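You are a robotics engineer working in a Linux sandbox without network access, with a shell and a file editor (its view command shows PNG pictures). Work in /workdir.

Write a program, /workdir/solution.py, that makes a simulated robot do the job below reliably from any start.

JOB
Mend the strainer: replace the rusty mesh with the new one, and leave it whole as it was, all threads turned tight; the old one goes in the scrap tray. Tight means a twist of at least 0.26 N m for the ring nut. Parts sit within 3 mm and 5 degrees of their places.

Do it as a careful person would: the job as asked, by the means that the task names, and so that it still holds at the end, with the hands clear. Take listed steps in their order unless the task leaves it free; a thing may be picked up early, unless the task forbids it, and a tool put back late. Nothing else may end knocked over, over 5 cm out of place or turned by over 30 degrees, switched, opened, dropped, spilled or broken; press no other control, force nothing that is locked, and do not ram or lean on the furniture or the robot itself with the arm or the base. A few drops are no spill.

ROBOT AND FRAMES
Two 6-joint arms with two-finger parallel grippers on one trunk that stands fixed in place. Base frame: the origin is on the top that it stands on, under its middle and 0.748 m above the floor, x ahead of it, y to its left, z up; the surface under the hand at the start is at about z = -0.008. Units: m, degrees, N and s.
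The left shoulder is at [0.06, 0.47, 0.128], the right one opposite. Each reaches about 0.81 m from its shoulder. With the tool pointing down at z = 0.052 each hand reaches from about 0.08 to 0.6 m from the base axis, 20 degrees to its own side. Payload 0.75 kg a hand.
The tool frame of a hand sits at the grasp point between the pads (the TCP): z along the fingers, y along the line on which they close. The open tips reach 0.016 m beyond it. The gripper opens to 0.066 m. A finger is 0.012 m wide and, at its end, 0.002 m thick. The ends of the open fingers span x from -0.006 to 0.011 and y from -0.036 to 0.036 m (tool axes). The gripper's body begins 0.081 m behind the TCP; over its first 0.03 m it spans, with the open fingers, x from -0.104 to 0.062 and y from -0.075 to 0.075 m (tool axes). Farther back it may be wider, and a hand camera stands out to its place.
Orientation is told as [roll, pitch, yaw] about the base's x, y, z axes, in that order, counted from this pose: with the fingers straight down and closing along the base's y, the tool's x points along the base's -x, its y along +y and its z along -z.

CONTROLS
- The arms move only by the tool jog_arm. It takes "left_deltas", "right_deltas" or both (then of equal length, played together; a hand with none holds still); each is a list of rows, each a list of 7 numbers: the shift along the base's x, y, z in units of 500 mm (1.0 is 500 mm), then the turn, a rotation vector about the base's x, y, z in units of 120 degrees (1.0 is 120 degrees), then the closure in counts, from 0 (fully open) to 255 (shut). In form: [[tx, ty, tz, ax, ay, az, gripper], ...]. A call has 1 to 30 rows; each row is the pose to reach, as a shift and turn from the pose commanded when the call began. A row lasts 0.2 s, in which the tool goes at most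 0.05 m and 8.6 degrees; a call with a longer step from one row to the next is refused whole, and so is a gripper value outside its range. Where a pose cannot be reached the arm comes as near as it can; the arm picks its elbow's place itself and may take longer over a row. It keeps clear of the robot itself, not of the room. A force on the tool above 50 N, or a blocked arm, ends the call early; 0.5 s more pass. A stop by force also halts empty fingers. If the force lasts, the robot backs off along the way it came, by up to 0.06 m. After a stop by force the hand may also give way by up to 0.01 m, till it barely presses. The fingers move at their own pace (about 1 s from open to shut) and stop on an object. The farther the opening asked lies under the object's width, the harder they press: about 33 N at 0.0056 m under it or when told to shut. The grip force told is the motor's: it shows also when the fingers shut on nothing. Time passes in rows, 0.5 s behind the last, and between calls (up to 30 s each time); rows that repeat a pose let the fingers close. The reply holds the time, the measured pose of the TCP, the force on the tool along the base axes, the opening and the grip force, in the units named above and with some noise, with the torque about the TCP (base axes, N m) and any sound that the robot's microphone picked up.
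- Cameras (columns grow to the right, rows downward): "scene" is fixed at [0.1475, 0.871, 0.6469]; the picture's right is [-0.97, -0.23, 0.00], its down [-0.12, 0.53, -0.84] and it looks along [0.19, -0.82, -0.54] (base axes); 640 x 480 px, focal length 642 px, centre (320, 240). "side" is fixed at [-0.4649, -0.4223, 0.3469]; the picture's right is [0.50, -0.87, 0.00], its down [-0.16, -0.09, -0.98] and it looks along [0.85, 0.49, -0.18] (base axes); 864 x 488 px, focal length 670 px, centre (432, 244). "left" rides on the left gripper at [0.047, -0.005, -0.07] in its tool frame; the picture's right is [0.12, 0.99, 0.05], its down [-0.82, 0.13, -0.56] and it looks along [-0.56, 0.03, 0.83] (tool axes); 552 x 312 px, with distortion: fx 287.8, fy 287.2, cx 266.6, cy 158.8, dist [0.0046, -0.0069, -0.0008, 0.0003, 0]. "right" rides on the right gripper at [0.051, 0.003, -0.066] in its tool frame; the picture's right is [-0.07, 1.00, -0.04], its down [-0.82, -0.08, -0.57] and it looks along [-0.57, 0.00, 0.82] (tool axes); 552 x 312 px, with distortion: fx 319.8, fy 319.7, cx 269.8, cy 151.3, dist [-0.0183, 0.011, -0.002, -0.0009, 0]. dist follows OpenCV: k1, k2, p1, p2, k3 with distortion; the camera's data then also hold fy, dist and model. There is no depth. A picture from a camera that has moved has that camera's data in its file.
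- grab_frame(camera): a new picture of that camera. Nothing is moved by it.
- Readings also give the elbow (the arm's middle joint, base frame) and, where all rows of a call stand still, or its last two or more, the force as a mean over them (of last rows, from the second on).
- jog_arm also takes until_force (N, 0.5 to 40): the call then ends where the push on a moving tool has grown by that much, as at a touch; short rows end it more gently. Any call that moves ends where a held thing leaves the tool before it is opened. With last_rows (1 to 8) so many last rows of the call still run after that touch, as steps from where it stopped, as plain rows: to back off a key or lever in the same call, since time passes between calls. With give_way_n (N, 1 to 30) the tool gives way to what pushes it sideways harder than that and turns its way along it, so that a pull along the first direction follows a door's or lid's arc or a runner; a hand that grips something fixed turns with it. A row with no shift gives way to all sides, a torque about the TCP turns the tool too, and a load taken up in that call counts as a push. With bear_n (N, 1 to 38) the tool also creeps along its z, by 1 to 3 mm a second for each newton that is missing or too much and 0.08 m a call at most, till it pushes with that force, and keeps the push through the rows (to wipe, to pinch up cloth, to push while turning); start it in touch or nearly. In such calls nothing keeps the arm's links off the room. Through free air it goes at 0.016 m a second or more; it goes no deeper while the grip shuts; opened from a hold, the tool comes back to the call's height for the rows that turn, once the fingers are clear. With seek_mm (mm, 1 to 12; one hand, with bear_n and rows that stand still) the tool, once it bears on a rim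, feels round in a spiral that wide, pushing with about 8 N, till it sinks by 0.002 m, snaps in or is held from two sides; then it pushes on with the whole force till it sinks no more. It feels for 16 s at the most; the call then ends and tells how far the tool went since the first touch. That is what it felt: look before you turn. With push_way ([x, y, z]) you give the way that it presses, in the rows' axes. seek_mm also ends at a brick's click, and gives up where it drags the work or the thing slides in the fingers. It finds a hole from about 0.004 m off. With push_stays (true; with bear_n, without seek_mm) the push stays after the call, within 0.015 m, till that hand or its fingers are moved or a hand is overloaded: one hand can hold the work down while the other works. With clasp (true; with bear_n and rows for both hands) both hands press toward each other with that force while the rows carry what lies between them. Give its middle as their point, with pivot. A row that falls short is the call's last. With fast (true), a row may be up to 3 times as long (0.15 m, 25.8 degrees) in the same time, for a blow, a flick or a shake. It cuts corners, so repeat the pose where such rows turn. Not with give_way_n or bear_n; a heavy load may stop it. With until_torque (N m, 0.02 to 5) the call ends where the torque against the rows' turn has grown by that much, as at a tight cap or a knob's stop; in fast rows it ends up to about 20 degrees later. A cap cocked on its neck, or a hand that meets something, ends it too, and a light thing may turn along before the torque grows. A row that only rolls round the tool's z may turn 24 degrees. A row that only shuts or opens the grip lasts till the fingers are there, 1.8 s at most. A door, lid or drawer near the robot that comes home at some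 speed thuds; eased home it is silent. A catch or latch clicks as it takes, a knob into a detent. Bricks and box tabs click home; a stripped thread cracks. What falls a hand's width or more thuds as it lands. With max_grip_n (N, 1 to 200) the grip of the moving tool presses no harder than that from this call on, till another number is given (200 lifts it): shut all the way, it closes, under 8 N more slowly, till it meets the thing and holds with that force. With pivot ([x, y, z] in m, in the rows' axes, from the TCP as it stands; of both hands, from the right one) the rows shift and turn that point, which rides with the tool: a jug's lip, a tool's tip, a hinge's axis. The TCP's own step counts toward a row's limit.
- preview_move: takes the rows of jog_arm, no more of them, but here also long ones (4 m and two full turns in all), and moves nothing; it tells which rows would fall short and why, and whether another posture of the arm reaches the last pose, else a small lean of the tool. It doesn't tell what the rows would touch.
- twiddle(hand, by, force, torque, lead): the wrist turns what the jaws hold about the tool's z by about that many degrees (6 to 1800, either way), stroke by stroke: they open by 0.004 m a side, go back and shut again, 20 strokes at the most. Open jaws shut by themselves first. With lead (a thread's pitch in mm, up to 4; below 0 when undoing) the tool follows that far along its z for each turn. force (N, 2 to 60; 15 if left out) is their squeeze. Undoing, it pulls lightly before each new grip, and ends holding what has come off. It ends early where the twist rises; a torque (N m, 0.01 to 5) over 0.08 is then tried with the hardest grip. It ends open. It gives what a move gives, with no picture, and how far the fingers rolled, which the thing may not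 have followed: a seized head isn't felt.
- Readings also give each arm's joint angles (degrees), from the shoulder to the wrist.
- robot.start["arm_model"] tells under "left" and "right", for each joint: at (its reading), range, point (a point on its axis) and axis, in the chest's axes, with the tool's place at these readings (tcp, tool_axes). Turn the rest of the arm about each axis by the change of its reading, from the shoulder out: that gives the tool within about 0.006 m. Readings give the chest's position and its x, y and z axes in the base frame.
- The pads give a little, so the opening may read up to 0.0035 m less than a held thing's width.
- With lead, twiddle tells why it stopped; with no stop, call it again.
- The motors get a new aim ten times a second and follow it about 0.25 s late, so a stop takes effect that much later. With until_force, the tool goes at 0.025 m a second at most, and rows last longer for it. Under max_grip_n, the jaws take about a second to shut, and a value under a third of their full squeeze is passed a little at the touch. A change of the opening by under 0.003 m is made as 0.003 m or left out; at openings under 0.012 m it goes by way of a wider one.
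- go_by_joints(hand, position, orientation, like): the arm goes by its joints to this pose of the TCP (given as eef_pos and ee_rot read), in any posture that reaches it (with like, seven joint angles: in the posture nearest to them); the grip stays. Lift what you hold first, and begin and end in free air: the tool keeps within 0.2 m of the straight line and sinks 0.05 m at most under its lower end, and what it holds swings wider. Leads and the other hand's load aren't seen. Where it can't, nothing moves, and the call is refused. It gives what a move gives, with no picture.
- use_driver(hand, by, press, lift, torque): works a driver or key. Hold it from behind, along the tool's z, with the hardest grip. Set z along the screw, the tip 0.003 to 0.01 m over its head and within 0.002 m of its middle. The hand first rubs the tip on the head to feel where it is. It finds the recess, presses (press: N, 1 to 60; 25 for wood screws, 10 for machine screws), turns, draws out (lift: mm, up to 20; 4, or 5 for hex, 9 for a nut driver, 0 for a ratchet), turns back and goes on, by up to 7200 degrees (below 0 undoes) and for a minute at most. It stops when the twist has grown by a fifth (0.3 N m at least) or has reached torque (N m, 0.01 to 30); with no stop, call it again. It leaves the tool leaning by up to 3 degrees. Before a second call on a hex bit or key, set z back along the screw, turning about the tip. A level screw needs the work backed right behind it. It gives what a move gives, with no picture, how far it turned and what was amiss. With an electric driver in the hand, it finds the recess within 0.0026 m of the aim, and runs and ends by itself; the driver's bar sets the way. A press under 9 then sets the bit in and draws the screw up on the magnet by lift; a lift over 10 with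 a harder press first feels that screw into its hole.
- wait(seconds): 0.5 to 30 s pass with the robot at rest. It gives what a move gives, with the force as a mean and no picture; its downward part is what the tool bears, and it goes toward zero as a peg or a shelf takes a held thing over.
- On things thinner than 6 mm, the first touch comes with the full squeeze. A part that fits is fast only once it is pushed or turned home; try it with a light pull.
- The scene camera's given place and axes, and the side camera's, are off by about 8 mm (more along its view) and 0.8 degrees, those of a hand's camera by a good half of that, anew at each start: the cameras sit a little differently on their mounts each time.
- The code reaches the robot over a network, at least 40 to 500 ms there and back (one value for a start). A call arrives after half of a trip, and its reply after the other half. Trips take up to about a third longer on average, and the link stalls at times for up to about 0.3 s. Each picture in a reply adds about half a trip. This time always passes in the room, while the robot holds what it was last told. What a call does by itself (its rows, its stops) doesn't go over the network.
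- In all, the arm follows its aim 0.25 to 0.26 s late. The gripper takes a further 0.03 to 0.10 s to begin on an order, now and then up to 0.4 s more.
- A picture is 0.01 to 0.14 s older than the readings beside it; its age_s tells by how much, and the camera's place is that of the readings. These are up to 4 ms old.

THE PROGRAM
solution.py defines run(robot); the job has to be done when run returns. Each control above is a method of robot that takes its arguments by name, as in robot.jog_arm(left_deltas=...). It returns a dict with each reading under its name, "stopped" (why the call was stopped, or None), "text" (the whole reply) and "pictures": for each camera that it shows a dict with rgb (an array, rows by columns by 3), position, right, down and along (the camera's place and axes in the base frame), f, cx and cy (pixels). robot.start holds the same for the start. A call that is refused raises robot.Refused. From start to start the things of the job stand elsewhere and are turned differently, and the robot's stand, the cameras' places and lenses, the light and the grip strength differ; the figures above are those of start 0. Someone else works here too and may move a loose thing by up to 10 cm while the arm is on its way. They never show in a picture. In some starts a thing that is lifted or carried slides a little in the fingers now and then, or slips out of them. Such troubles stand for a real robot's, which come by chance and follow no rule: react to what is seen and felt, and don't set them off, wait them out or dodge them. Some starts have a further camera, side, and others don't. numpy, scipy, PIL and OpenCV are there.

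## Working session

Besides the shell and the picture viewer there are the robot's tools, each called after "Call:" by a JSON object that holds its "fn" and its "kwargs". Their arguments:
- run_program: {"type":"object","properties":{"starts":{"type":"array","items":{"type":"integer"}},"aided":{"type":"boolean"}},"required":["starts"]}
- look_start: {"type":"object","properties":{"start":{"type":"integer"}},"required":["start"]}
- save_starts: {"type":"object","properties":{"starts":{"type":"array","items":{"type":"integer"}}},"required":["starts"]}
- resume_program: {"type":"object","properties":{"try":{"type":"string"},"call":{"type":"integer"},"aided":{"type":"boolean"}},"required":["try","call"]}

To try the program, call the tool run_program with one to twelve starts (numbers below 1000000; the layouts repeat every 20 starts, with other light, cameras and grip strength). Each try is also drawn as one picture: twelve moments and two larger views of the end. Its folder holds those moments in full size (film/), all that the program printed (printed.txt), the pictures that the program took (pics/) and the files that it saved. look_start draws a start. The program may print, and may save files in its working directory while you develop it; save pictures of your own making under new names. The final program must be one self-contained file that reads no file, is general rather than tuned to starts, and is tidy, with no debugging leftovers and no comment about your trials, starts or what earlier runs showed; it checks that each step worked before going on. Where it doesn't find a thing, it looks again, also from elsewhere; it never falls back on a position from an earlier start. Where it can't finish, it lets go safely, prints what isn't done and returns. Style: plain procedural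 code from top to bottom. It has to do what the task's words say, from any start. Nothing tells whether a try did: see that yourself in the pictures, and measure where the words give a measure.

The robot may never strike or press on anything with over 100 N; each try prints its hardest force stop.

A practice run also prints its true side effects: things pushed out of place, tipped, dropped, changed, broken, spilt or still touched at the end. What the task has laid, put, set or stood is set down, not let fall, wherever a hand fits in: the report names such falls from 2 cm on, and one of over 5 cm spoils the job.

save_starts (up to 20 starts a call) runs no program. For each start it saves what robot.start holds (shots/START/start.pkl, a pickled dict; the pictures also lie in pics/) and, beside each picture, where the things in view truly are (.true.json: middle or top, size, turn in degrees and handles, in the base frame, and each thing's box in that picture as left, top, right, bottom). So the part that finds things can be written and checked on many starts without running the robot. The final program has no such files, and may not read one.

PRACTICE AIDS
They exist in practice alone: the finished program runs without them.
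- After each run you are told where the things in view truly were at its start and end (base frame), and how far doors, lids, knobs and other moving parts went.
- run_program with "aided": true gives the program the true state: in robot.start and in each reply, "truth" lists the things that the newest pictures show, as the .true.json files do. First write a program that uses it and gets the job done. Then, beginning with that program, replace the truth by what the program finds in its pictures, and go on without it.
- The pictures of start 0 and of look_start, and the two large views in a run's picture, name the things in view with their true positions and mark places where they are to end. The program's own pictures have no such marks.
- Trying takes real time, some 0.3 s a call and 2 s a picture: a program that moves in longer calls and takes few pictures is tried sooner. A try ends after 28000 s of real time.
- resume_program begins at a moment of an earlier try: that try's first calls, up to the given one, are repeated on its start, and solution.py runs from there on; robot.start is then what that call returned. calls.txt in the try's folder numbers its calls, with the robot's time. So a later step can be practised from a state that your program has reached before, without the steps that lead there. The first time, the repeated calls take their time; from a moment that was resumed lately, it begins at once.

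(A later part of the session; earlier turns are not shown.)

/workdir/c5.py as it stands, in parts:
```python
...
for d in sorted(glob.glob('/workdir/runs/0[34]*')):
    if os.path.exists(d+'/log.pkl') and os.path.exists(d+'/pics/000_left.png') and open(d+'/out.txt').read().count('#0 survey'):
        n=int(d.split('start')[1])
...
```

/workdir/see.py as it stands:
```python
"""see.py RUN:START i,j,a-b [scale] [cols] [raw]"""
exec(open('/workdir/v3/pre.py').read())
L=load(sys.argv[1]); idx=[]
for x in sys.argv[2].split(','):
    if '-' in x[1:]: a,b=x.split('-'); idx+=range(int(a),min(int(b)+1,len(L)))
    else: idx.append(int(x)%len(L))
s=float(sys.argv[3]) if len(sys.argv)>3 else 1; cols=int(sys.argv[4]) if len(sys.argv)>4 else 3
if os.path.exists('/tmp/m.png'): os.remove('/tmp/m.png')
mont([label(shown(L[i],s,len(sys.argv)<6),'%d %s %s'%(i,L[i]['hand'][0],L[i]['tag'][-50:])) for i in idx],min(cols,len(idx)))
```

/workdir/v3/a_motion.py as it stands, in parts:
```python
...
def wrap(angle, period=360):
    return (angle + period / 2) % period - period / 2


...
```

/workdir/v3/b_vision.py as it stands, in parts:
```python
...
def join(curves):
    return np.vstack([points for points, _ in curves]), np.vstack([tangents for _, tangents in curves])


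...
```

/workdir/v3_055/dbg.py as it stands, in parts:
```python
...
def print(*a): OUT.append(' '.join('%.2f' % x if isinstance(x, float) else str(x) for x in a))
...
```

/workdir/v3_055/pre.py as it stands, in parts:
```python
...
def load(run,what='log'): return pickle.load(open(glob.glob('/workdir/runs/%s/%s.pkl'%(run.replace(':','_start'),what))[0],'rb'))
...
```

```bash
cd /workdir; cat > /tmp/a.py <<'E'
exec(open('/workdir/v3/pre.py').read())
np.set_printoptions(precision=2)
M=load('062:6115','moves')
for i in range(370,380):
    m=M[i]; print(i,m['t'],m['by'].split('/')[-2:],'q0',m['q0'],'dq',m['q1']-m['q0'],'l0',m['l0'],'l1',m['l1'],'\n    p',m['p']-m['head'],'aim',m['aim']-m['head'],'F',m['F'],'T',m['T'],'w',m['w'],m['heard'],m['stopped'])
E
python3 /tmp/a.py; ls runs/062_start6115; grep -n "" runs/062_start6115/calls.txt | sed -n 470,482p | cut -c1-400
```

```text
370 586.2 ['settle', 'creep'] q0 [75.95 20.03 82.88  0.39 76.84 82.62] dq [ 0.06 -0.06  0.54  0.   -0.48  0.06] l0 [ 0.32 -0.33  0.41 -0.33 -0.71  0.4 ] l1 [ 0.23 -0.27  0.29 -0.29 -0.65  0.31] 
    p [ -3.38   0.79 110.68] aim [ -3.95   1.89 111.36] F [0.6, 0.0, 0.7] T [-0.07, 0.03, -0.02] w 38.0 None None
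371 587.2 ['settle', 'creep'] q0 [76.01 19.97 83.43  0.39 76.35 82.68] dq [ 0.05  0.07 -0.02 -0.28 -0.28  0.01] l0 [ 0.23 -0.27  0.29 -0.29 -0.65  0.31] l1 [-0.06 -0.29 -0.43  0.02 -0.33  0.05] 
    p [ -2.58   1.69 110.28] aim [ -1.42   4.72 114.83] F [-0.2, -3.6, -0.1] T [0.03, 0.02, 0.03] w 38.0 None None
372 588.2 ['settle', 'creep'] q0 [76.06 20.04 83.4   0.11 76.07 82.69] dq [-0.1   0.02 -0.02  0.27  0.33 -0.06] l0 [-0.06 -0.29 -0.43  0.02 -0.33  0.05] l1 [-0.1  -0.31 -0.52  0.18 -0.06  0.  ] 
    p [ -2.98   0.69 110.18] aim [ -2.14   3.25 115.35] F [-0.8, -3.3, -1.3] T [0.08, -0.02, 0.01] w 38.0 None None
373 589.5 ['feel', 'creep'] q0 [75.96 20.06 83.39  0.37 76.4  82.63] dq [ 0.01 -0.11  0.83  0.01 -0.81  0.  ] l0 [-0.1  -0.31 -0.52  0.18 -0.06  0.  ] l1 [ 0.25 -0.03 -0.52 -0.07  0.05  0.39] 
    p [ -2.81  -0.69 106.85] aim [ -3.91   1.93 109.73] F [0.8, 0.6, 0.6] T [-0.07, -0.01, 0.03] w 38.0 None None
374 590.5 ['feel', 'creep'] q0 [75.98 19.94 84.21  0.39 75.59 82.64] dq [ 0.17  0.38 -0.29 -0.21 -0.11  0.22] l0 [ 0.25 -0.03 -0.52 -0.07  0.05  0.39] l1 [ 0.18 -0.01 -1.09 -0.02 -0.03  0.31] 
    p [ -3.01   1.11 105.35] aim [ -3.13   6.57 111.03] F [-0.2, -3.2, -1.3] T [-0.09, -0.01, 0.01] w 38.0 None None
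375 591.5 ['feel', 'creep'] q0 [76.15 20.32 83.92  0.18 75.48 82.86] dq [ 0.    0.15 -0.03  0.03 -0.32 -0.01] l0 [ 0.18 -0.01 -1.09 -0.02 -0.03  0.31] l1 [-0.12 -0.06 -0.17  0.12 -0.06  0.  ] 
    p [ -2.81   2.31 104.35] aim [ -2.04   3.19 105.73] F [-0.1, 0.3, 0.7] T [-0.07, 0.02, -0.01] w 38.0 None None
376 592.5 ['feel', 'creep'] q0 [76.15 20.47 83.89  0.21 75.16 82.85] dq [-0.06  0.12  0.21 -0.03 -0.13 -0.05] l0 [-0.12 -0.06 -0.17  0.12 -0.06  0.  ] l1 [-0.12 -0.18  0.01  0.17 -0.11 -0.02] 
    p [ -2.41   1.61 102.35] aim [ -1.95   1.9  103.72] F [0.2, 0.5, 0.9] T [-0.01, 0.01, 0.01] w 38.0 None None
377 593.9 ['feel', 'creep'] q0 [76.09 20.59 84.1   0.18 75.04 82.79] dq [-0.3  -0.32 -0.48  0.04 -1.11 -0.01] l0 [-0.12 -0.18  0.01  0.17 -0.11 -0.02] l1 [-0.   -0.36 -0.14  0.   -0.   -0.  ] 
    p [  1.29   7.11 107.45] aim [  1.46   7.8  111.05] F [-0.1, -1.7, -1.2] T [-0.03, 0.01, 0.01] w 20.0 thud stopped in row 2 (right hand): the force on the tool passed its limit at 120 N (the readings are from after the stop); the commanded pose is now the measured one
378 597.7 ['grip', 'nudge'] q0 [75.74 20.28 83.49  0.25 73.85 82.73] dq [0. 0. 0. 0. 0. 0.] l0 [ 0.05 -0.37 -0.01 -0.03  0.08  0.05] l1 [ 0.05 -0.37 -0.01 -0.03  0.08  0.05] 
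    p [  1.79   7.91 108.05] aim [  1.46   7.8  111.05] F [-0.2, -1.5, -1.5] T [0.0, -0.01, 0.0] w 65.60000000000001 None None
379 600.2 ['recover', 'glide'] q0 [75.74 20.28 83.49  0.25 73.85 82.73] dq [ -0.12  -1.89 -13.21  -0.02  13.58   0.04] l0 [ 0.05 -0.37 -0.01 -0.03  0.08  0.05] l1 [-0.   -2.23  0.97  0.06 -0.13 -0.1 ] 
    p [  3.99  12.61 191.85] aim [  2.36   6.98 204.47] F [1.0, 0.2, -1.5] T [0.07, -0.03, -0.05] w 65.60000000000001 None None
calls.txt
film
film.png
log.pkl
moves.pkl
out.txt
pics
printed.txt
solution.py
steps.pkl
470:470 588.2 s jog_arm
471:471 588.2 s grab_frame
472:472 589.5 s jog_arm
473:473 590.5 s jog_arm
474:474 591.5 s jog_arm
475:475 592.5 s jog_arm
476:476 593.9 s jog_arm
477:477 595.9 s wait
478:478 597.7 s jog_arm
479:479 600.2 s jog_arm
480:480 604.2 s jog_arm
481:481 604.3 s grab_frame
482:482 606.2 s jog_arm
```

```bash
cd /workdir; python3 see.py 062:6115 95-98 1.5 2
```

```text
(no output)
```

View /tmp/m.png

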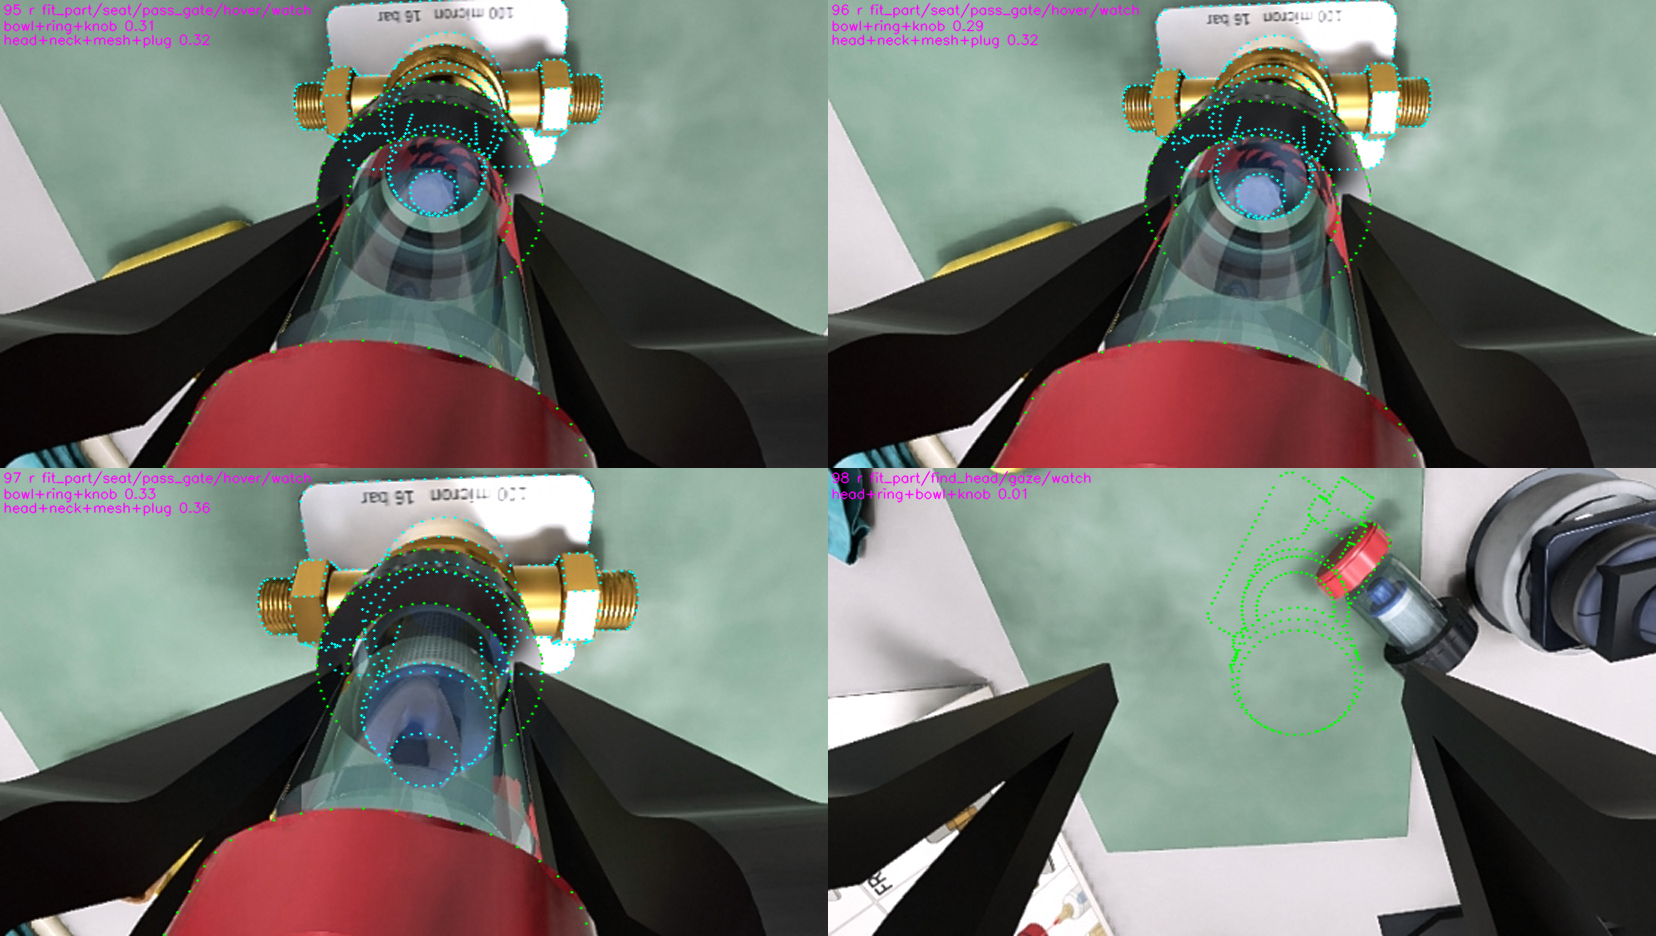

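```bash
cd /workdir; ls runs/062_start6115/film; cat runs/062_start6115/printed.txt | tail -5 | cut -c1-300
```

```text
00_0s.png
01_44s.png
02_69s.png
03_104s.png
04_152s.png
05_190s.png
06_264s.png
07_332s.png
08_459s.png
09_628s.png
10_698s.png
11_786s.png
Trouble: the strainer is nowhere to be seen.
Trouble: the strainer is nowhere to be seen.
Trouble: the strainer is nowhere to be seen.
Not done: fit the bowl.
Not done: tighten the ring nut. steps 10 t 786.2 L 178 M 471
```

```bash
cd /workdir; grep -H '!!' runs/0[3-6]*/out.txt | cut -c1-210 | sed 's/runs\///; s/\/out.txt//' | tail -50
```

```text
031_start10:   !! 1273.20 left take_turn/withdraw/travel/glide None pop
032_start19:   !! 85.60 right open_up/unscrew/grip_ring/grip/nudge stopped in row 2 (right hand): the held thing left the tool; the commanded pose is now the measured one None
032_start19:   !! 500.00 left clear_hands/set_aside/put_down/glide stopped in row 6 (left hand): the force on the tool passed its limit at 57 N (the readings are from after the stop); the commanded
032_start19:   !! 522.50 left clear_hands/set_aside/put_down/glide stopped in row 6 (left hand): the force on the tool passed its limit at 53 N (the readings are from after the stop); the commanded
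032_start19:   !! 544.80 left clear_hands/set_aside/put_down/glide stopped in row 6 (left hand): the force on the tool passed its limit at 53 N (the readings are from after the stop); the commanded
032_start2:   !! 400.90 left clear_hands/set_aside/put_down/glide stopped in row 6 (left hand): the force on the tool passed its limit at 59 N (the readings are from after the stop); the commanded 
032_start32:   !! 681.90 left clear_hands/set_aside/put_down/glide stopped in row 6 (left hand): the force on the tool passed its limit at 62 N (the readings are from after the stop); the commanded
032_start32:   !! 706.40 left clear_hands/set_aside/put_down/glide stopped in row 6 (left hand): the force on the tool passed its limit at 64 N (the readings are from after the stop); the commanded
032_start9:   !! 655.10 left clear_hands/set_aside/put_down/glide stopped in row 6 (left hand): the force on the tool passed its limit at 54 N (the readings are from after the stop); the commanded 
039_start3:   !! 193.90 left open_up/find_head/search/gaze/travel/glide stopped in row 3 (left hand): the arm was blocked (hand on something outside); the commanded pose is now the measured one Non
039_start3:   !! 210.30 left open_up/find_head/search/gaze/travel/glide stopped in row 3 (left hand): the arm was blocked (hand on something outside); the commanded pose is now the measured one Non
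043_start0:   !! 223.60 left open_up/centre_bowl/grip/nudge stopped in row 2 (left hand): the held thing left the tool; the commanded pose is now the measured one None
043_start0:   !! 633.20 left open_up/centre_bowl/grip/nudge stopped in row 2 (left hand): the held thing left the tool; the commanded pose is now the measured one None
043_start0:   !! 1206.90 left open_up/centre_bowl/grip/nudge stopped in row 2 (left hand): the held thing left the tool; the commanded pose is now the measured one None
043_start0:   !! 1451.10 left open_up/centre_bowl/grip/nudge stopped in row 2 (left hand): the held thing left the tool; the commanded pose is now the measured one None
043_start0:   !! 1799.10 left open_up/centre_bowl/grip/nudge stopped in row 2 (left hand): the held thing left the tool; the commanded pose is now the measured one None
043_start1:   !! 238.40 left open_up/centre_bowl/grip/nudge stopped in row 2 (left hand): the held thing left the tool; the commanded pose is now the measured one None
043_start1:   !! 446.30 left open_up/centre_bowl/grip/nudge stopped in row 2 (left hand): the held thing left the tool; the commanded pose is now the measured one None
043_start1:   !! 1240.70 left open_up/centre_bowl/grip/nudge stopped in row 2 (left hand): the held thing left the tool; the commanded pose is now the measured one None
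043_start1:   !! 1521.00 left open_up/centre_bowl/grip/nudge stopped in row 2 (left hand): the held thing left the tool; the commanded pose is now the measured one None
043_start1:   !! 2213.20 left open_up/centre_bowl/grip/nudge stopped in row 2 (left hand): the held thing left the tool; the commanded pose is now the measured one None
043_start2:   !! 161.30 right open_up/centre_bowl/grip/nudge stopped in row 2 (right hand): the held thing left the tool; the commanded pose is now the measured one None
043_start2:   !! 362.90 right open_up/centre_bowl/grip/nudge stopped in row 2 (right hand): the held thing left the tool; the commanded pose is now the measured one None
043_start2:   !! 589.70 right open_up/centre_bowl/grip/nudge stopped in row 2 (right hand): the held thing left the tool; the commanded pose is now the measured one None
043_start2:   !! 894.30 right open_up/centre_bowl/grip/nudge stopped in row 2 (right hand): the held thing left the tool; the commanded pose is now the measured one None
043_start2:   !! 1066.10 right open_up/centre_bowl/grip/nudge stopped in row 2 (right hand): the held thing left the tool; the commanded pose is now the measured one None
047_start214:   !! 1068.50 right screw/centre_bowl/pinch_bowl/grip/nudge stopped in row 2 (right hand): the held thing left the tool; the commanded pose is now the measured one None
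047_start214:   !! 1429.20 right screw/tighten/grip_ring/grip/nudge stopped in row 2 (right hand): the held thing left the tool; the commanded pose is now the measured one None
049_start234:   !! 450.20 right scrap/take/find_standing/find_standing/take_lying/settle/glide stopped in row 7 (right hand): the force on the tool passed its limit at 53 N (the readings are from a
049_start313:   !! 1068.10 left screw/centre_bowl/grip/nudge stopped in row 2 (left hand): the held thing left the tool; the commanded pose is now the measured one None
049_start317:   !! 729.70 left scrap/take/find_standing/find_standing/set_aside/put_down/put_down/travel/travel/glide stopped in row 8 (left hand): the held thing left the tool; the commanded pose 
050_start326:   !! 404.00 left fit_part/seat/find_head/gaze/travel/glide stopped in row 6 (left hand): the held thing left the tool; the commanded pose is now the measured one thud
050_start349:   !! 106.10 right survey/find_standing/take_lying/glide stopped in row 9 (right hand): the held thing left the tool; the commanded pose is now the measured one None
052_start325:   !! 392.50 left cycles/drop/grip/nudge None thud
052_start327:   !! 394.60 left cycles/drop/grip/nudge None thud
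052_start327:   !! 442.90 left cycles/drop/grip/nudge None thud
052_start331:   !! 391.00 left cycles/drop/grip/nudge None thud
052_start349:   !! 565.00 left cycles/drop/grip/nudge None thud
053_start349:   !! 1020.70 left screw/centre_bowl/grip/nudge stopped in row 2 (left hand): the held thing left the tool; the commanded pose is now the measured one None
054_start321:   !! 1062.40 left fetch/take/find_standing/take_lying/grip/nudge stopped in row 2 (left hand): the held thing left the tool; the commanded pose is now the measured one None
054_start327:   !! 411.20 left cycles/drop/grip/nudge None thud
054_start327:   !! 485.00 left cycles/drop/grip/nudge None thud
054_start331:   !! 406.40 left cycles/drop/grip/nudge None thud
054_start334:   !! 377.10 left cycles/drop/travel/glide stopped in row 7 (left hand): the held thing left the tool; the commanded pose is now the measured one thud
054_start338:   !! 489.60 left cycles/drop/grip/nudge None thud
062_start6115:   !! 593.90 right fit_part/seat/pass_gate/feel/creep stopped in row 2 (right hand): the force on the tool passed its limit at 120 N (the readings are from after the stop); the comman
```

```bash
cd /workdir; cat > /tmp/a.py <<'E'
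exec(open('/workdir/v3/pre.py').read())
n=0
for d in sorted(glob.glob('runs/0[4-6]*/moves.pkl'))[-60:]:
    M=pickle.load(open(d,'rb'))
    s=[m for m in M if 'seat' in m['by'] and 'feel' in m['by'] and m['foot'] is not None and m['w']>30 and (m['foot']-m['head'])[2]<63]
    if s:
        n+=1
        print(d[5:-10],s[0]['hand'][0],' '.join('%.1f,%.1f,%.0f/%.0f%s'%(*(m['foot']-m['head']),m['F'][2],m['heard'] or '') for m in s[:7]))
E
python3 /tmp/a.py
```

```text
048_start289 l 0.0,0.5,63/-0 -1.0,1.0,58/-1 -0.7,-0.1,56/-2 0.5,0.0,55/2 0.4,-0.3,54/1 0.5,-0.0,53/1 0.4,-0.3,50/1
049_start226 l -0.4,0.5,61/1 1.1,-0.6,58/0 0.5,-0.2,57/1 0.3,-0.2,54/1 0.0,-0.2,53/9 0.1,-0.1,53/12 0.1,-0.2,53/15
049_start238 l -0.7,0.3,61/0 -0.6,1.4,57/0 0.2,1.4,55/0 0.2,1.4,51/1 0.3,1.3,50/3 0.4,1.0,50/14 0.7,0.8,50/14
049_start301 l -1.0,-0.1,61/0 0.3,0.5,59/0 0.4,-0.4,56/1 -0.1,0.2,53/2 0.2,-0.2,50/1 -0.0,-0.2,50/4 -0.0,-0.3,50/7
049_start303 l -0.0,0.4,62/1 0.3,0.3,60/0 0.7,0.7,58/1 0.6,1.0,55/2 1.0,1.0,53/2 0.8,0.9,51/4 0.9,0.8,50/15
049_start305 l 0.1,0.1,63/1 -0.0,1.0,60/0 0.6,-1.8,59/2 0.0,0.4,55/0 0.1,0.3,54/0 0.5,-0.3,53/4 0.6,0.0,53/14
049_start307 l -0.9,-0.1,63/1 0.2,0.0,62/-0 0.5,-0.3,60/1 0.6,-0.3,57/0 -0.9,-0.4,55/2 -0.5,0.1,53/2 -0.5,0.2,52/5
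049_start311 r -0.3,0.3,62/-0 0.0,0.1,61/0 -0.1,-0.8,55/-0 -0.4,-0.1,54/1 -0.3,0.2,50/-0 0.7,0.3,50/4 0.9,0.7,50/4
049_start313 l 0.5,-0.7,62/0 -0.8,0.4,60/-1 0.8,0.5,59/-1 0.3,-0.3,58/-1 -0.3,-0.7,58/1 -0.3,-0.1,53/0 0.0,0.2,53/0
049_start317 l -0.6,-0.7,61/0 0.7,0.9,58/2 0.8,-0.5,57/1 0.0,0.4,54/2 0.1,0.4,52/2 0.5,-0.1,50/-0 1.0,-0.7,50/14
050_start312 l -1.3,3.2,60/0 -0.0,0.5,57/1 0.5,0.2,57/0 -0.1,0.2,55/0 0.2,-0.2,53/-0 0.5,-0.3,52/2 1.1,-0.7,49/12
050_start320 l -0.3,1.7,60/1 -0.9,1.9,56/0 0.1,0.3,56/3 0.5,-0.4,54/5 0.4,-0.3,52/4 0.5,-0.5,51/8 0.9,-0.6,51/10
050_start322 r -0.4,-0.2,61/1 0.2,0.2,58/1 0.6,0.2,56/0 0.1,-1.0,53/1 0.2,0.6,52/0 0.2,0.6,52/12 0.3,0.8,52/14
050_start323 l -0.3,-0.6,63/0 -0.3,-0.6,61/0 -0.3,0.3,58/0 -0.6,1.1,54/0 -0.2,-0.8,53/0 0.2,-0.2,51/0 -0.1,0.3,50/1
050_start326 l 0.4,-0.2,61/2 -1.4,2.3,55/0 -1.2,2.3,54/0 -0.3,0.6,52/1 -0.3,-0.4,50/12 -0.2,-0.4,50/16 -0.1,-0.6,50/15
050_start328 r -0.3,0.2,61/1 0.3,0.2,60/0 0.1,-0.2,58/0 0.3,0.8,56/2 -0.3,-0.6,53/1 -0.1,-0.2,51/1 0.1,0.1,50/3
050_start329 l -1.2,0.4,63/-0 0.8,0.3,60/0 -0.8,0.3,57/-2 -0.8,0.2,55/0 0.7,0.8,52/2 0.9,0.6,51/1 -0.3,-0.4,50/8
050_start330 l -0.6,0.6,59/2 -0.3,-0.1,57/-1 0.2,-1.4,55/1 0.1,-0.7,54/1 0.1,0.7,52/1 0.5,-0.8,50/-2 0.4,-1.2,50/8
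050_start332 l -0.2,0.2,63/2 -0.0,-0.2,62/1 -0.3,0.0,60/-0 0.3,-0.1,55/0 0.2,0.1,54/2 0.4,0.3,51/1 0.6,0.7,51/7
050_start352 l 0.2,0.0,61/1 -0.6,0.4,58/0 1.2,0.0,54/-1 0.0,-0.1,52/0 1.1,-0.8,50/7 1.2,-0.8,50/12 1.2,-0.8,50/14
053_start324 l -0.6,0.3,63/1 -0.9,0.5,62/1 0.2,0.6,59/1 0.7,-0.6,58/1 0.7,0.6,54/2 0.6,0.7,53/1 0.5,0.8,52/2
053_start325 l -0.4,0.2,62/0 1.0,-1.6,61/2 -0.6,-0.3,59/-0 0.3,0.9,58/1 0.2,1.0,55/1 0.5,0.9,54/3 0.6,0.6,54/15
053_start333 l -0.6,-0.8,61/2 -1.0,0.4,57/1 0.3,-0.0,56/2 0.3,0.1,55/3 0.4,-0.1,54/5 0.3,-0.1,54/15 -0.1,-0.2,51/4
053_start334 r -0.3,-0.2,60/1 0.1,-0.5,59/-1 -0.4,-1.0,55/1 -0.4,-0.7,54/2 -0.3,0.4,51/2 -0.3,-0.0,50/2 -0.0,0.2,49/3
053_start335 r -0.1,-0.5,63/-1 0.1,-1.5,61/0 0.5,2.8,60/1 -0.6,0.0,56/0 -0.3,0.4,54/2 -0.3,0.9,52/3 -0.5,1.0,51/2
053_start336 l -0.1,0.5,61/1 0.1,0.5,60/0 0.0,0.1,57/1 0.3,0.2,55/1 0.3,-0.1,54/1 0.4,0.3,52/1 0.2,-0.0,50/3
053_start338 l -0.2,1.0,60/0 -0.3,0.6,59/1 0.6,-0.6,58/1 -1.0,0.8,54/-0 0.1,-1.0,53/10 0.2,-1.1,53/10 -0.2,-0.7,52/2
053_start339 r -1.2,-0.2,60/-1 0.5,-0.1,58/1 -0.1,0.2,55/1 0.2,0.1,55/1 0.7,0.0,54/1 -0.0,0.2,51/2 -0.1,0.2,50/1
053_start349 l 0.1,0.1,62/1 -0.1,-0.3,61/1 -0.0,-0.0,59/1 0.1,-0.4,57/1 0.1,0.8,52/1 0.1,0.2,51/2 0.1,-0.5,50/8
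062_start406 l 1.4,1.2,62/1 -0.8,-0.0,61/1 0.6,-0.0,58/1 -0.5,0.6,55/0 -0.2,-0.3,53/8 -0.2,-0.4,53/11 -0.2,-0.1,51/3
062_start6003 l -0.1,-0.4,63/1 -0.4,-0.0,61/0 0.0,-0.1,58/1 -0.5,0.3,56/0 -0.2,-0.3,56/2 -0.4,0.3,51/-1 -0.2,-0.2,50/13
062_start6007 l -0.3,0.6,60/0 -0.2,-0.1,59/1 0.2,-0.9,58/1 -0.1,0.4,55/1 0.4,-0.4,54/1 0.1,1.0,52/1 -0.8,0.2,51/4
062_start6012 l -0.2,0.2,61/1 -0.2,-0.0,59/0 -0.7,0.2,56/1 -0.1,-0.1,54/-0 0.2,0.5,51/0 0.4,-0.6,50/1 0.3,0.0,48/1
062_start6100 l 1.1,-0.3,61/2 0.0,0.1,60/2 -0.6,-0.5,57/1 0.4,1.0,55/1 -0.0,-0.6,54/1 -0.2,0.1,50/4 0.1,-0.4,50/6
062_start6105 l -0.3,-0.2,60/-0 -0.7,-0.4,57/1 -0.0,0.4,56/1 0.3,0.3,53/0 0.5,0.1,50/-1 0.4,0.2,50/2 0.5,-0.2,50/7
062_start6114 r -0.3,-0.4,62/0 0.9,1.4,61/1 -0.4,0.2,59/1 -1.1,0.1,57/1 -0.3,-0.2,55/1 -0.3,-0.1,54/6 -0.4,-0.0,54/14
062_start6115 r -0.2,0.1,63/-1 -0.0,1.4,62/1 0.4,0.6,60/1
062_start6201 l -0.8,1.1,62/0 -0.4,0.0,62/-0 -0.4,-0.1,61/1 1.2,-1.1,61/1 0.2,0.8,57/1 -0.1,0.4,56/-1 -0.1,0.2,55/-1
062_start6212 l 1.1,-0.2,63/2 -0.5,1.0,61/0 -1.6,-0.4,58/1 2.3,0.4,57/2 1.9,-0.0,57/4 2.0,-0.2,57/16 2.8,0.2,61/1
062_start6308 r 0.2,-0.5,62/-1 0.2,-0.0,59/2 -1.1,0.1,59/1 0.9,-1.0,56/1 1.1,0.2,54/0 0.7,-0.0,53/1 0.7,0.0,51/2
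062_start6318 l 0.5,-1.1,62/0 -0.1,0.4,58/1 -0.4,0.6,55/1 0.3,-0.4,54/1 0.6,-0.2,53/1 0.8,-0.5,52/1 0.0,-0.5,49/7
```

```bash
cd /workdir; cat > /tmp/a.py <<'E'
exec(open('/workdir/v3/pre.py').read())
L=load('062:6115')
for i in (0,97,98):
    for t in L[i]['truth']:
        if any(n in t['name'] for n in ('head','ring','bowl','knob','plug','mesh')): print(i,{k:v for k,v in t.items() if k in('name','centre','yaw','tilt','foot_top_z')})
for d in sorted(glob.glob('runs/0[4-6]*/log.pkl'))[-60:]:
    L=pickle.load(open(d,'rb'))
    s=[l for l in L if 'pass_gate' in l['tag'] and l['width']>30 and l['truth']]
    if s:
        T={t['name']:t for t in s[-1]['truth']}
        g=lambda n:[t for k,t in T.items() if n in k]
        if g('ring') and g('head') and g('bowl'): print(d[5:-8],'%.0f/%.0f'%(wrap(g('ring')[0]['yaw']-g('head')[0]['yaw']),wrap(g('bowl')[0]['yaw']-g('head')[0]['yaw'])),end='; ')
E
python3 /tmp/a.py; cat mk3.py; ls xp
```

```text
0 {'name': 'new mesh', 'centre': [0.097, -0.242, 0.033], 'yaw': -20.0, 'tilt': 0, 'foot_top_z': [0.006, 0.061]}
0 {'name': 'swirl plug', 'centre': [0.169, -0.026, 0.11], 'yaw': -98.0, 'tilt': 0, 'foot_top_z': [0.099, 0.121]}
0 {'name': 'strainer bowl', 'centre': [0.169, -0.026, 0.103], 'yaw': -98.0, 'tilt': 0, 'foot_top_z': [0.056, 0.151]}
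0 {'name': 'ring nut', 'centre': [0.169, -0.026, 0.062], 'yaw': -98.0, 'tilt': 0, 'foot_top_z': [0.053, 0.072]}
0 {'name': 'drain knob', 'centre': [0.169, -0.026, 0.147], 'yaw': -98.0, 'tilt': 0, 'foot_top_z': [0.139, 0.155]}
0 {'name': 'rusty mesh', 'centre': [0.169, -0.026, 0.079], 'yaw': -98.0, 'tilt': 0, 'foot_top_z': [0.052, 0.107]}
0 {'name': 'strainer head', 'centre': [0.169, -0.026, 0.036], 'yaw': -98.0, 'tilt': 0, 'foot_top_z': [0.006, 0.066]}
97 {'name': 'new mesh', 'centre': [0.169, -0.028, 0.079], 'yaw': -111.0, 'tilt': 0, 'foot_top_z': [0.052, 0.107]}
97 {'name': 'swirl plug', 'centre': [0.168, -0.028, 0.11], 'yaw': -97.0, 'tilt': 1, 'foot_top_z': [0.099, 0.121]}
97 {'name': 'strainer bowl', 'centre': [0.167, -0.029, 0.121], 'yaw': -97.0, 'tilt': 1, 'foot_top_z': [0.074, 0.169]}
97 {'name': 'ring nut', 'centre': [0.168, -0.03, 0.08], 'yaw': -35.0, 'tilt': 1, 'foot_top_z': [0.07, 0.09]}
97 {'name': 'drain knob', 'centre': [0.167, -0.029, 0.165], 'yaw': -97.0, 'tilt': 1, 'foot_top_z': [0.157, 0.173]}
97 {'name': 'rusty mesh', 'centre': [0.274, -0.204, 0.037], 'yaw': 138.0, 'tilt': 180, 'foot_top_z': [0.01, 0.065]}
97 {'name': 'strainer head', 'centre': [0.169, -0.029, 0.036], 'yaw': -98.0, 'tilt': 0, 'foot_top_z': [0.006, 0.066]}
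98 {'name': 'new mesh', 'centre': [0.096, 0.014, 0.029], 'yaw': -153.0, 'tilt': 91, 'foot_top_z': [0.014, 0.045]}
98 {'name': 'swirl plug', 'centre': [0.113, -0.012, 0.029], 'yaw': 92.0, 'tilt': 91, 'foot_top_z': [0.014, 0.044]}
98 {'name': 'strainer bowl', 'centre': [0.106, -0.003, 0.031], 'yaw': 33.0, 'tilt': 92, 'foot_top_z': [0.0, 0.062]}
98 {'name': 'ring nut', 'centre': [0.091, 0.022, 0.033], 'yaw': 30.0, 'tilt': 90, 'foot_top_z': [-0.002, 0.068]}
98 {'name': 'drain knob', 'centre': [0.13, -0.04, 0.029], 'yaw': 33.0, 'tilt': 92, 'foot_top_z': [-0.001, 0.059]}
98 {'name': 'rusty mesh', 'centre': [0.274, -0.204, 0.037], 'yaw': 138.0, 'tilt': 180, 'foot_top_z': [0.01, 0.065]}
98 {'name': 'strainer head', 'centre': [0.086, -0.153, 0.036], 'yaw': -87.0, 'tilt': 0, 'foot_top_z': [0.006, 0.066]}
048_start289 102/0; 049_start226 71/15; 049_start238 66/15; 049_start301 53/1; 049_start303 60/1; 049_start305 58/-2; 049_start307 49/-7; 049_start311 102/46; 049_start313 102/0; 049_start317 115/1; 050_start312 53/-1; 050_start320 61/1; 050_start322 24/-29; 050_start323 65/2; 050_start326 68/14; 050_start328 53/0; 050_start329 55/0; 050_start330 57/-1; 050_start332 53/0; 050_start352 60/0; 053_start324 52/4; 053_start325 67/15; 053_start333 57/0; 053_start334 130/77; 053_start335 43/-16; 053_start336 51/-1; 053_start338 59/14; 053_start339 98/45; 053_start349 53/0; 062_start406 72/16; 062_start6003 55/1; 062_start6007 57/-2; 062_start6012 63/10; 062_start6100 -129/-180; 062_start6105 56/0; 062_start6114 115/77; 062_start6115 63/1; 062_start6201 57/0; 062_start6212 63/4; 062_start6308 55/-1; 062_start6318 58/3; """mk3.py [stop=N] [res=RUN:STEP] [final] [extra=FILE]"""
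import sys,glob,pickle,base64,zlib,os,py_compile
a=dict((x.split('=')+[''])[:2] for x in sys.argv[1:])
s=''.join(open(f).read() for f in sorted(glob.glob('/workdir/v3/[a-z]_*.py')))
if 'final' in a: s=''.join(l for l in s.splitlines(True) if '# DBG' not in l)
else:
    res=None
    if 'res' in a:
        run,i=a['res'].split(':'); i=int(i); d=glob.glob('/workdir/runs/%s'%run)[0]; l=pickle.load(open(d+'/steps.pkl','rb'))[i]
        res=(i,base64.b64encode(zlib.compress(pickle.dumps(dict(l['state'],reply=l['reply'])))).decode())
        c=[x.split() for x in open(d+'/calls.txt')]; c=min((x for x in c if x[0].isdigit()),key=lambda x:abs(float(x[1])-l['reply']['t']))
        print(os.path.basename(d),'call',c,l['name'],l['reply']['t'])
    s+='\nRESUME = %r\nSTOP = %s\n'%(res,a.get('stop',999))+open('/workdir/v3/dbg.py').read()
    if 'extra' in a: s+=open(a['extra']).read()
open('/workdir/solution.py','w').write(s); py_compile.compile('/workdir/solution.py')
drops.py
fine.py
inject.py
kon.py
noise.py
prev.py
seat1.py
seat2.py
seat3.py
seat4.py
seat5.py
seat6.py
seat7.py
seat8.py
seat9.py
tight1.py
tight2.py
```

```bash
cd /workdir; sed -n '/#9/,$p' runs/062_start6007/out.txt | cut -c1-260 | head -70
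```

```text
#9 screw t 790.70 L 106 M 449
palm [ 0.1 -0.1 75.9]
grip [ 0.8 -0.1 -0.4] -1.87
grip [-0.1  0.1 -0.4] -3.41
grip [ 0.1  0.2 -0.6] 2.29
grip [ 1.1  0.1 -0.6] 6.50
  pinch 0.09,-0.43(-0.3) 0.12,0.17(-0.0) 0.15,0.19(0.0) 0.14,0.15(0.1) 0.20,0.14(0.1) 0.18,0.19(0.2) 0.12,0.16(0.3) 0.07,0.13(0.5) 0.06,0.07(0.6)
  pinch -0.01,0.04(0.6)
grip [ 0.  -0.9  0.6] -26.39
Trouble: the head turns along with the ring nut.
palm [ 0.3 -0.5 76.3]
  pinch -0.30,-0.54(-0.2) -0.25,0.13(-0.2) -0.24,0.10(-0.1)
  pinch -0.09,-0.33(0.8) -0.10,-0.36(0.4) -0.12,-0.12(0.2) -0.13,-0.12(0.1) -0.13,-0.07(0.0)
  pinch -0.08,0.15(-0.5) -0.10,0.16(-0.3) -0.10,0.17(-0.2) -0.08,0.13(-0.1) -0.10,0.14(-0.2) -0.10,0.13(-0.1) -0.12,0.13(-0.0) -0.13,0.15(0.0) -0.15,0.14(0.1) -0.17,0.18(0.1) -0.17,0.08(0.2)
  pinch -0.05,-0.16(-0.0) -0.04,0.17(-0.0) -0.06,0.13(0.1) -0.06,0.15(0.1) -0.06,0.12(0.2) -0.04,0.10(0.2)
  pinch 0.11,0.06(0.0)
grip [ 0.4 -0.   0.4] -26.46
Trouble: the head turns along with the ring nut.
palm [-0.4  1.  76.3]
  pinch 0.27,0.07(-1.0)
  pinch -0.09,0.15(1.1) -0.01,-0.87(1.6) -0.10,-0.33(0.7) -0.09,-0.34(0.6) -0.15,-0.34(0.8) -0.11,-0.17(0.2) -0.26,0.86(-0.4) -0.37,0.22(0.4) -0.40,-0.55(1.2) -0.40,-0.25(0.6) -0.31,0.28(0.1) -0.33,0.23(0.4)
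  pinch -0.48,0.29(-0.5) -0.45,0.23(-0.4) -0.47,0.22(-0.5) -0.48,0.25(-0.4) -0.46,0.17(-0.3) -0.50,0.23(-0.3) -0.52,0.21(-0.2) -0.52,0.20(-0.1) -0.55,0.18(-0.0) -0.54,0.10(0.1)
  pinch -0.29,-0.51(0.8) -0.28,-0.98(1.2) -0.35,-0.07(0.8)
  pinch -0.10,0.36(-0.6) -0.13,0.43(-0.5) -0.19,0.45(-0.3) -0.21,0.41(0.0) -0.28,0.06(0.4)
  pinch -0.06,-0.32(0.9) -0.01,-0.89(1.4) -0.00,0.20(0.1) -0.01,0.20(0.2) 0.00,0.03(0.3)
  pinch 0.05,0.03(-0.4)
grip [-0.6  0.   0.3] -26.43
Trouble: the head turns along with the ring nut.
palm [ 0.2  0.4 76.3]
  pinch -0.11,0.12(-0.7) -0.16,0.27(-0.4) -0.18,0.24(-0.2) -0.18,0.24(-0.1) -0.20,0.22(0.0) -0.22,0.22(-0.0) -0.24,0.22(0.1) -0.26,0.18(0.2) -0.24,0.07(0.3)
  pinch -0.14,-0.23(0.6) -0.16,-0.75(0.9) -0.16,0.84(-0.7) -0.25,0.63(-0.6) -0.29,0.23(-0.3) -0.30,0.19(-0.1) -0.26,0.10(-0.1)
  pinch 0.12,0.30(-0.2) 0.09,0.19(-0.1) 0.08,0.18(-0.1) 0.08,0.18(-0.1) 0.06,0.17(0.0) 0.08,0.06(0.2)
  pinch -0.11,0.05(0.4)
grip [ 0.3 -0.  -0.6] -26.44
Trouble: the head turns along with the ring nut.
palm [-0.2 -0.9 76.5]
  pinch -0.25,0.41(-0.2) -0.26,0.36(-0.2) -0.31,0.33(-0.1) -0.29,0.28(0.1) -0.35,0.30(0.2) -0.41,0.28(0.3) -0.40,0.15(0.4) -0.40,0.04(0.5)
  pinch -0.10,-0.38(0.3) -0.13,-0.04(0.1)
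  pinch 0.02,0.13(-0.5)
grip [ 0.3  0.3 -0.4] -26.49
Trouble: the head turns along with the ring nut.
palm [-0.1 -1.1 76.2]
  pinch -0.29,0.13(-0.3) -0.31,0.31(-0.4) -0.32,0.28(-0.4) -0.32,0.29(-0.3) -0.32,0.20(-0.1) -0.38,0.21(-0.3) -0.33,0.20(-0.2) -0.34,0.22(-0.1) -0.42,0.13(0.1) -0.41,0.16(0.2) -0.39,0.05(0.2)
  pinch -0.25,-0.36(0.7) -0.31,-0.74(0.4) -0.28,-0.49(0.8) -0.18,0.14(0.2) -0.25,-0.07(0.5)
  pinch -0.06,0.23(-0.3) -0.09,0.26(-0.2) -0.10,0.23(-0.1) -0.12,0.21(0.0) -0.12,0.25(-0.2) -0.14,0.22(-0.1) -0.14,0.20(-0.3) -0.17,0.22(-0.3) -0.19,0.20(-0.3) -0.20,0.22(-0.2) -0.18,0.23(-0.2) -0.16,0.20(-0.1)
  pinch -0.07,-0.20(-0.5) -0.12,0.69(-0.6) -0.15,0.66(-0.4) -0.20,0.17(0.4) -0.13,0.04(0.4)
  pinch 0.29,0.18(-0.3) 0.33,0.20(-0.2) 0.29,0.17(-0.0) 0.27,0.22(0.1) 0.19,0.23(0.1) 0.08,0.12(0.4) 0.08,-0.00(0.8)
  pinch 0.01,0.10(0.8)
grip [-0.1  0.8  0.1] -26.53
Trouble: the head turns along with the ring nut.
Not done: tighten the ring nut.
#10 clear_hands t 2035.50 L 334 M 1244
```

```bash
cd /workdir; python3 tr.py 062:6007 440 600 ring,head,bowl | grep -v '^$' | cut -c1-420 | grep -E 'turn_ring|bear|L1[0-2][0-9]|seat|rest' | sed 's/head 0\.[0-9]* d[^;]*;//' | head -80
```

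```text
440 l seat/feel/creep -0.9,-1.5,93.8 y-12 F -1,1,4 w37.7 foot -0.3,-1.0,50.3   | 0.1,-1.0,50.3/6 
442 l seat/feel/nudge -0.5,-1.5,93.7 y-13 F -3,3,16 w37.7 foot 0.1,-1.1,50.2  
443 l seat/feel/nudge -0.4,-1.6,93.7 y-13 F -2,4,18 w37.7 foot 0.3,-1.3,50.2  
448 l seat/release/glide -0.8,1.7,181.6 y-12 F -1,0,-4 w65.8   
  L105  knob 0.40 d0.4,0.0,-0.1 a-1.0,0.0; T:bowl 202,91 z56 y-107 t0 T: nut 202,91 z59 y-46 t0 T:head 202,91 z6 y-103 t0
  L106  T:bowl 202,91 z56 y-107 t0 T: nut 202,91 z59 y-46 t0 T:head 202,91 z6 y-103 t0
  L107  T:bowl 202,91 z56 y-107 t0 T: nut 202,91 z59 y-46 t0 T:head 202,91 z6 y-103 t0
  L108  T:bowl 202,91 z56 y-107 t0 T: nut 202,91 z59 y-46 t0 T:head 202,91 z6 y-103 t0
  L109  T:bowl 202,91 z56 y-107 t0 T: nut 202,91 z59 y-46 t0 T:head 202,91 z6 y-103 t0
  L110  T:bowl 202,91 z56 y-107 t0 T: nut 202,91 z59 y-46 t0 T:head 202,91 z6 y-103 t0
  L111  T:bowl 202,90 z56 y-107 t0 T: nut 202,91 z59 y-46 t0 T:head 202,91 z6 y-103 t0
  L112  T:bowl 202,90 z56 y-107 t0 T: nut 202,91 z59 y-46 t0 T:head 202,91 z6 y-103 t0
476 l run_down/grip_ring/rest 0.3,-1.4,82.0 y84 F 1,-1,-0 w65.8   
479 l run_down/grip_ring/rest 0.8,-0.1,82.6 y84 F -0,-2,0 w65.8   
481 l run_down/bear/roll 0.7,-0.2,82.6 y83 F 1,-5,5 w54.9   
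482 l run_down/bear/roll 0.6,-0.1,82.6 y84 F 2,-5,12 w54.9   
483 l run_down/bear/roll 0.7,-0.1,82.6 y84 F -0,-1,10 w54.9   
484 l run_down/turn_ring/roll -0.1,0.0,82.3 y40 F 1,-3,2 w54.9    | 61 82.2 F4 T0.09  | 16 81.8 F4 T0.09  | -29 81.4 F14 T0.05  | -74 81.5 F12 T0.03  | -119 81.2 F4 T0.05  | -150 80.9 F4 T0.06 
491 l run_down/leave_ring/rest -1.9,1.2,80.9 y-217 F -1,-2,1 w54.6   
  L113  T:bowl 201,93 z56 y-109 t0 T: nut 202,93 z57 y14 t0 T:head 202,93 z6 y-105 t0
  L114  T:bowl 201,93 z56 y-109 t0 T: nut 202,93 z57 y14 t0 T:head 202,93 z6 y-105 t0
499 l run_down/grip_ring/rest -0.1,0.1,81.8 y83 F 1,-3,1 w65.8   
501 l run_down/turn_ring/roll 0.3,-0.3,81.8 y39 F 1,-1,-2 w54.6    | 60 81.4 F1 T0.04  | 15 81.1 F3 T0.04  | -29 80.9 F11 T0.09  | -74 80.7 F13 T0.08  | -120 80.2 F4 T0.05  | -150 79.9 F4 T0.09 
508 l run_down/leave_ring/rest -1.7,0.8,79.8 y-217 F 1,-1,5 w54.6   
  L115  T:bowl 199,94 z56 y-129 t0 T: nut 200,94 z56 y74 t0 T:head 200,94 z6 y-125 t0
  L116  T:bowl 199,94 z56 y-129 t0 T: nut 200,94 z56 y74 t0 T:head 200,94 z6 y-125 t0
519 l run_down/grip_ring/rest 0.1,0.2,80.4 y83 F -0,-1,1 w65.5   
521 l run_down/bear/roll 0.3,0.2,80.4 y83 F 2,-1,8 w54.9   
522 l run_down/turn_ring/roll 0.9,-0.4,80.2 y39 F 1,-4,10 w54.9    | 60 79.9 F2 T0.06  | 15 79.8 F6 T0.09  | -30 79.4 F10 T0.04  | -75 79.3 F15 T0.02  | -120 78.9 F0 T0.07  | -150 78.7 F8 T0.04 
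529 l run_down/leave_ring/rest -1.4,0.8,78.6 y-217 F -0,-1,4 w54.9   
  L117  T:bowl 198,95 z56 y-129 t0 T: nut 198,95 z54 y134 t0 T:head 198,95 z6 y-126 t0
  L118  T:bowl 198,95 z56 y-129 t0 T: nut 198,95 z54 y134 t0 T:head 198,95 z6 y-126 t0
535 l run_down/grip_ring/rest 1.1,0.1,79.2 y83 F 1,-2,0 w65.8   
537 l run_down/bear/roll 0.9,0.1,79.4 y82 F 1,-2,9 w55.1   
538 l run_down/turn_ring/roll 0.9,0.1,79.3 y39 F 1,-5,9 w55.1    | 60 78.8 F7 T0.04  | 15 78.5 F10 T0.05  | 4 78.3 F-1 T0.01 
542 l run_down/leave_ring/rest -1.2,-0.0,78.3 y-63 F -0,-2,-0 w54.9   
  L119  T:bowl 196,96 z56 y-131 t0 T: nut 197,96 z53 y-11 t0 T:head 197,96 z6 y-127 t0
550 l screw/centre_bowl/rest 1.5,-3.2,87.5 y-66 F -0,0,-0 w65.8   
  L120 ring 0.17 d0.3,-0.0,-0.0 a-0.0,0.0; T:bowl 196,96 z56 y-131 t0 T: nut 197,96 z53 y-11 t0 T:head 197,96 z6 y-127 t0
  L121 ring 0.21 d0.1,-0.1,0.1 a0.0,0.0; T:bowl 197,96 z56 y-131 t0 T: nut 197,96 z53 y-11 t0 T:head 197,96 z6 y-127 t0
  L122 ring 0.20 d0.3,0.1,0.1 a0.0,0.0; T:bowl 197,96 z56 y-131 t0 T: nut 197,96 z53 y-11 t0 T:head 197,96 z6 y-127 t0
  L123 ring 0.19 d0.1,0.1,0.3 a0.0,0.0; T:bowl 197,96 z56 y-131 t0 T: nut 197,96 z53 y-11 t0 T:head 197,96 z6 y-127 t0
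  L124 ring 0.19 d0.3,-0.1,0.2 a0.0,0.0; T:bowl 197,96 z56 y-131 t0 T: nut 197,96 z53 y-11 t0 T:head 197,96 z6 y-127 t0
  L125 ring 0.18 d0.3,0.0,0.2 a-0.0,0.0; T:bowl 197,96 z56 y-131 t0 T: nut 197,96 z53 y-11 t0 T:head 197,96 z6 y-127 t0
  L126 ring 0.19 d0.3,0.1,0.1 a-0.0,0.0; T:bowl 197,96 z56 y-131 t0 T: nut 197,96 z53 y-11 t0 T:head 197,96 z6 y-127 t0
  L127 ring 0.18 d0.0,0.1,-0.1 a-0.0,0.0; T:bowl 197,96 z56 y-131 t0 T: nut 197,96 z53 y-11 t0 T:head 197,96 z6 y-127 t0
  L128 ring 0.17 d-0.0,0.3,-0.2 a0.0,0.0; T:bowl 197,96 z56 y-131 t0 T: nut 197,96 z53 y-11 t0 T:head 197,96 z6 y-127 t0
  L129  T:bowl 197,96 z56 y-131 t0 T: nut 197,96 z53 y-11 t0 T:head 197,96 z6 y-127 t0
585 l screw/centre_bowl/rest 3.0,0.2,87.6 y23 F -0,-1,-1 w65.8   
592 l tighten/grip_ring/rest 0.0,-0.9,80.2 y-35 F 1,-1,-0 w65.8   
```

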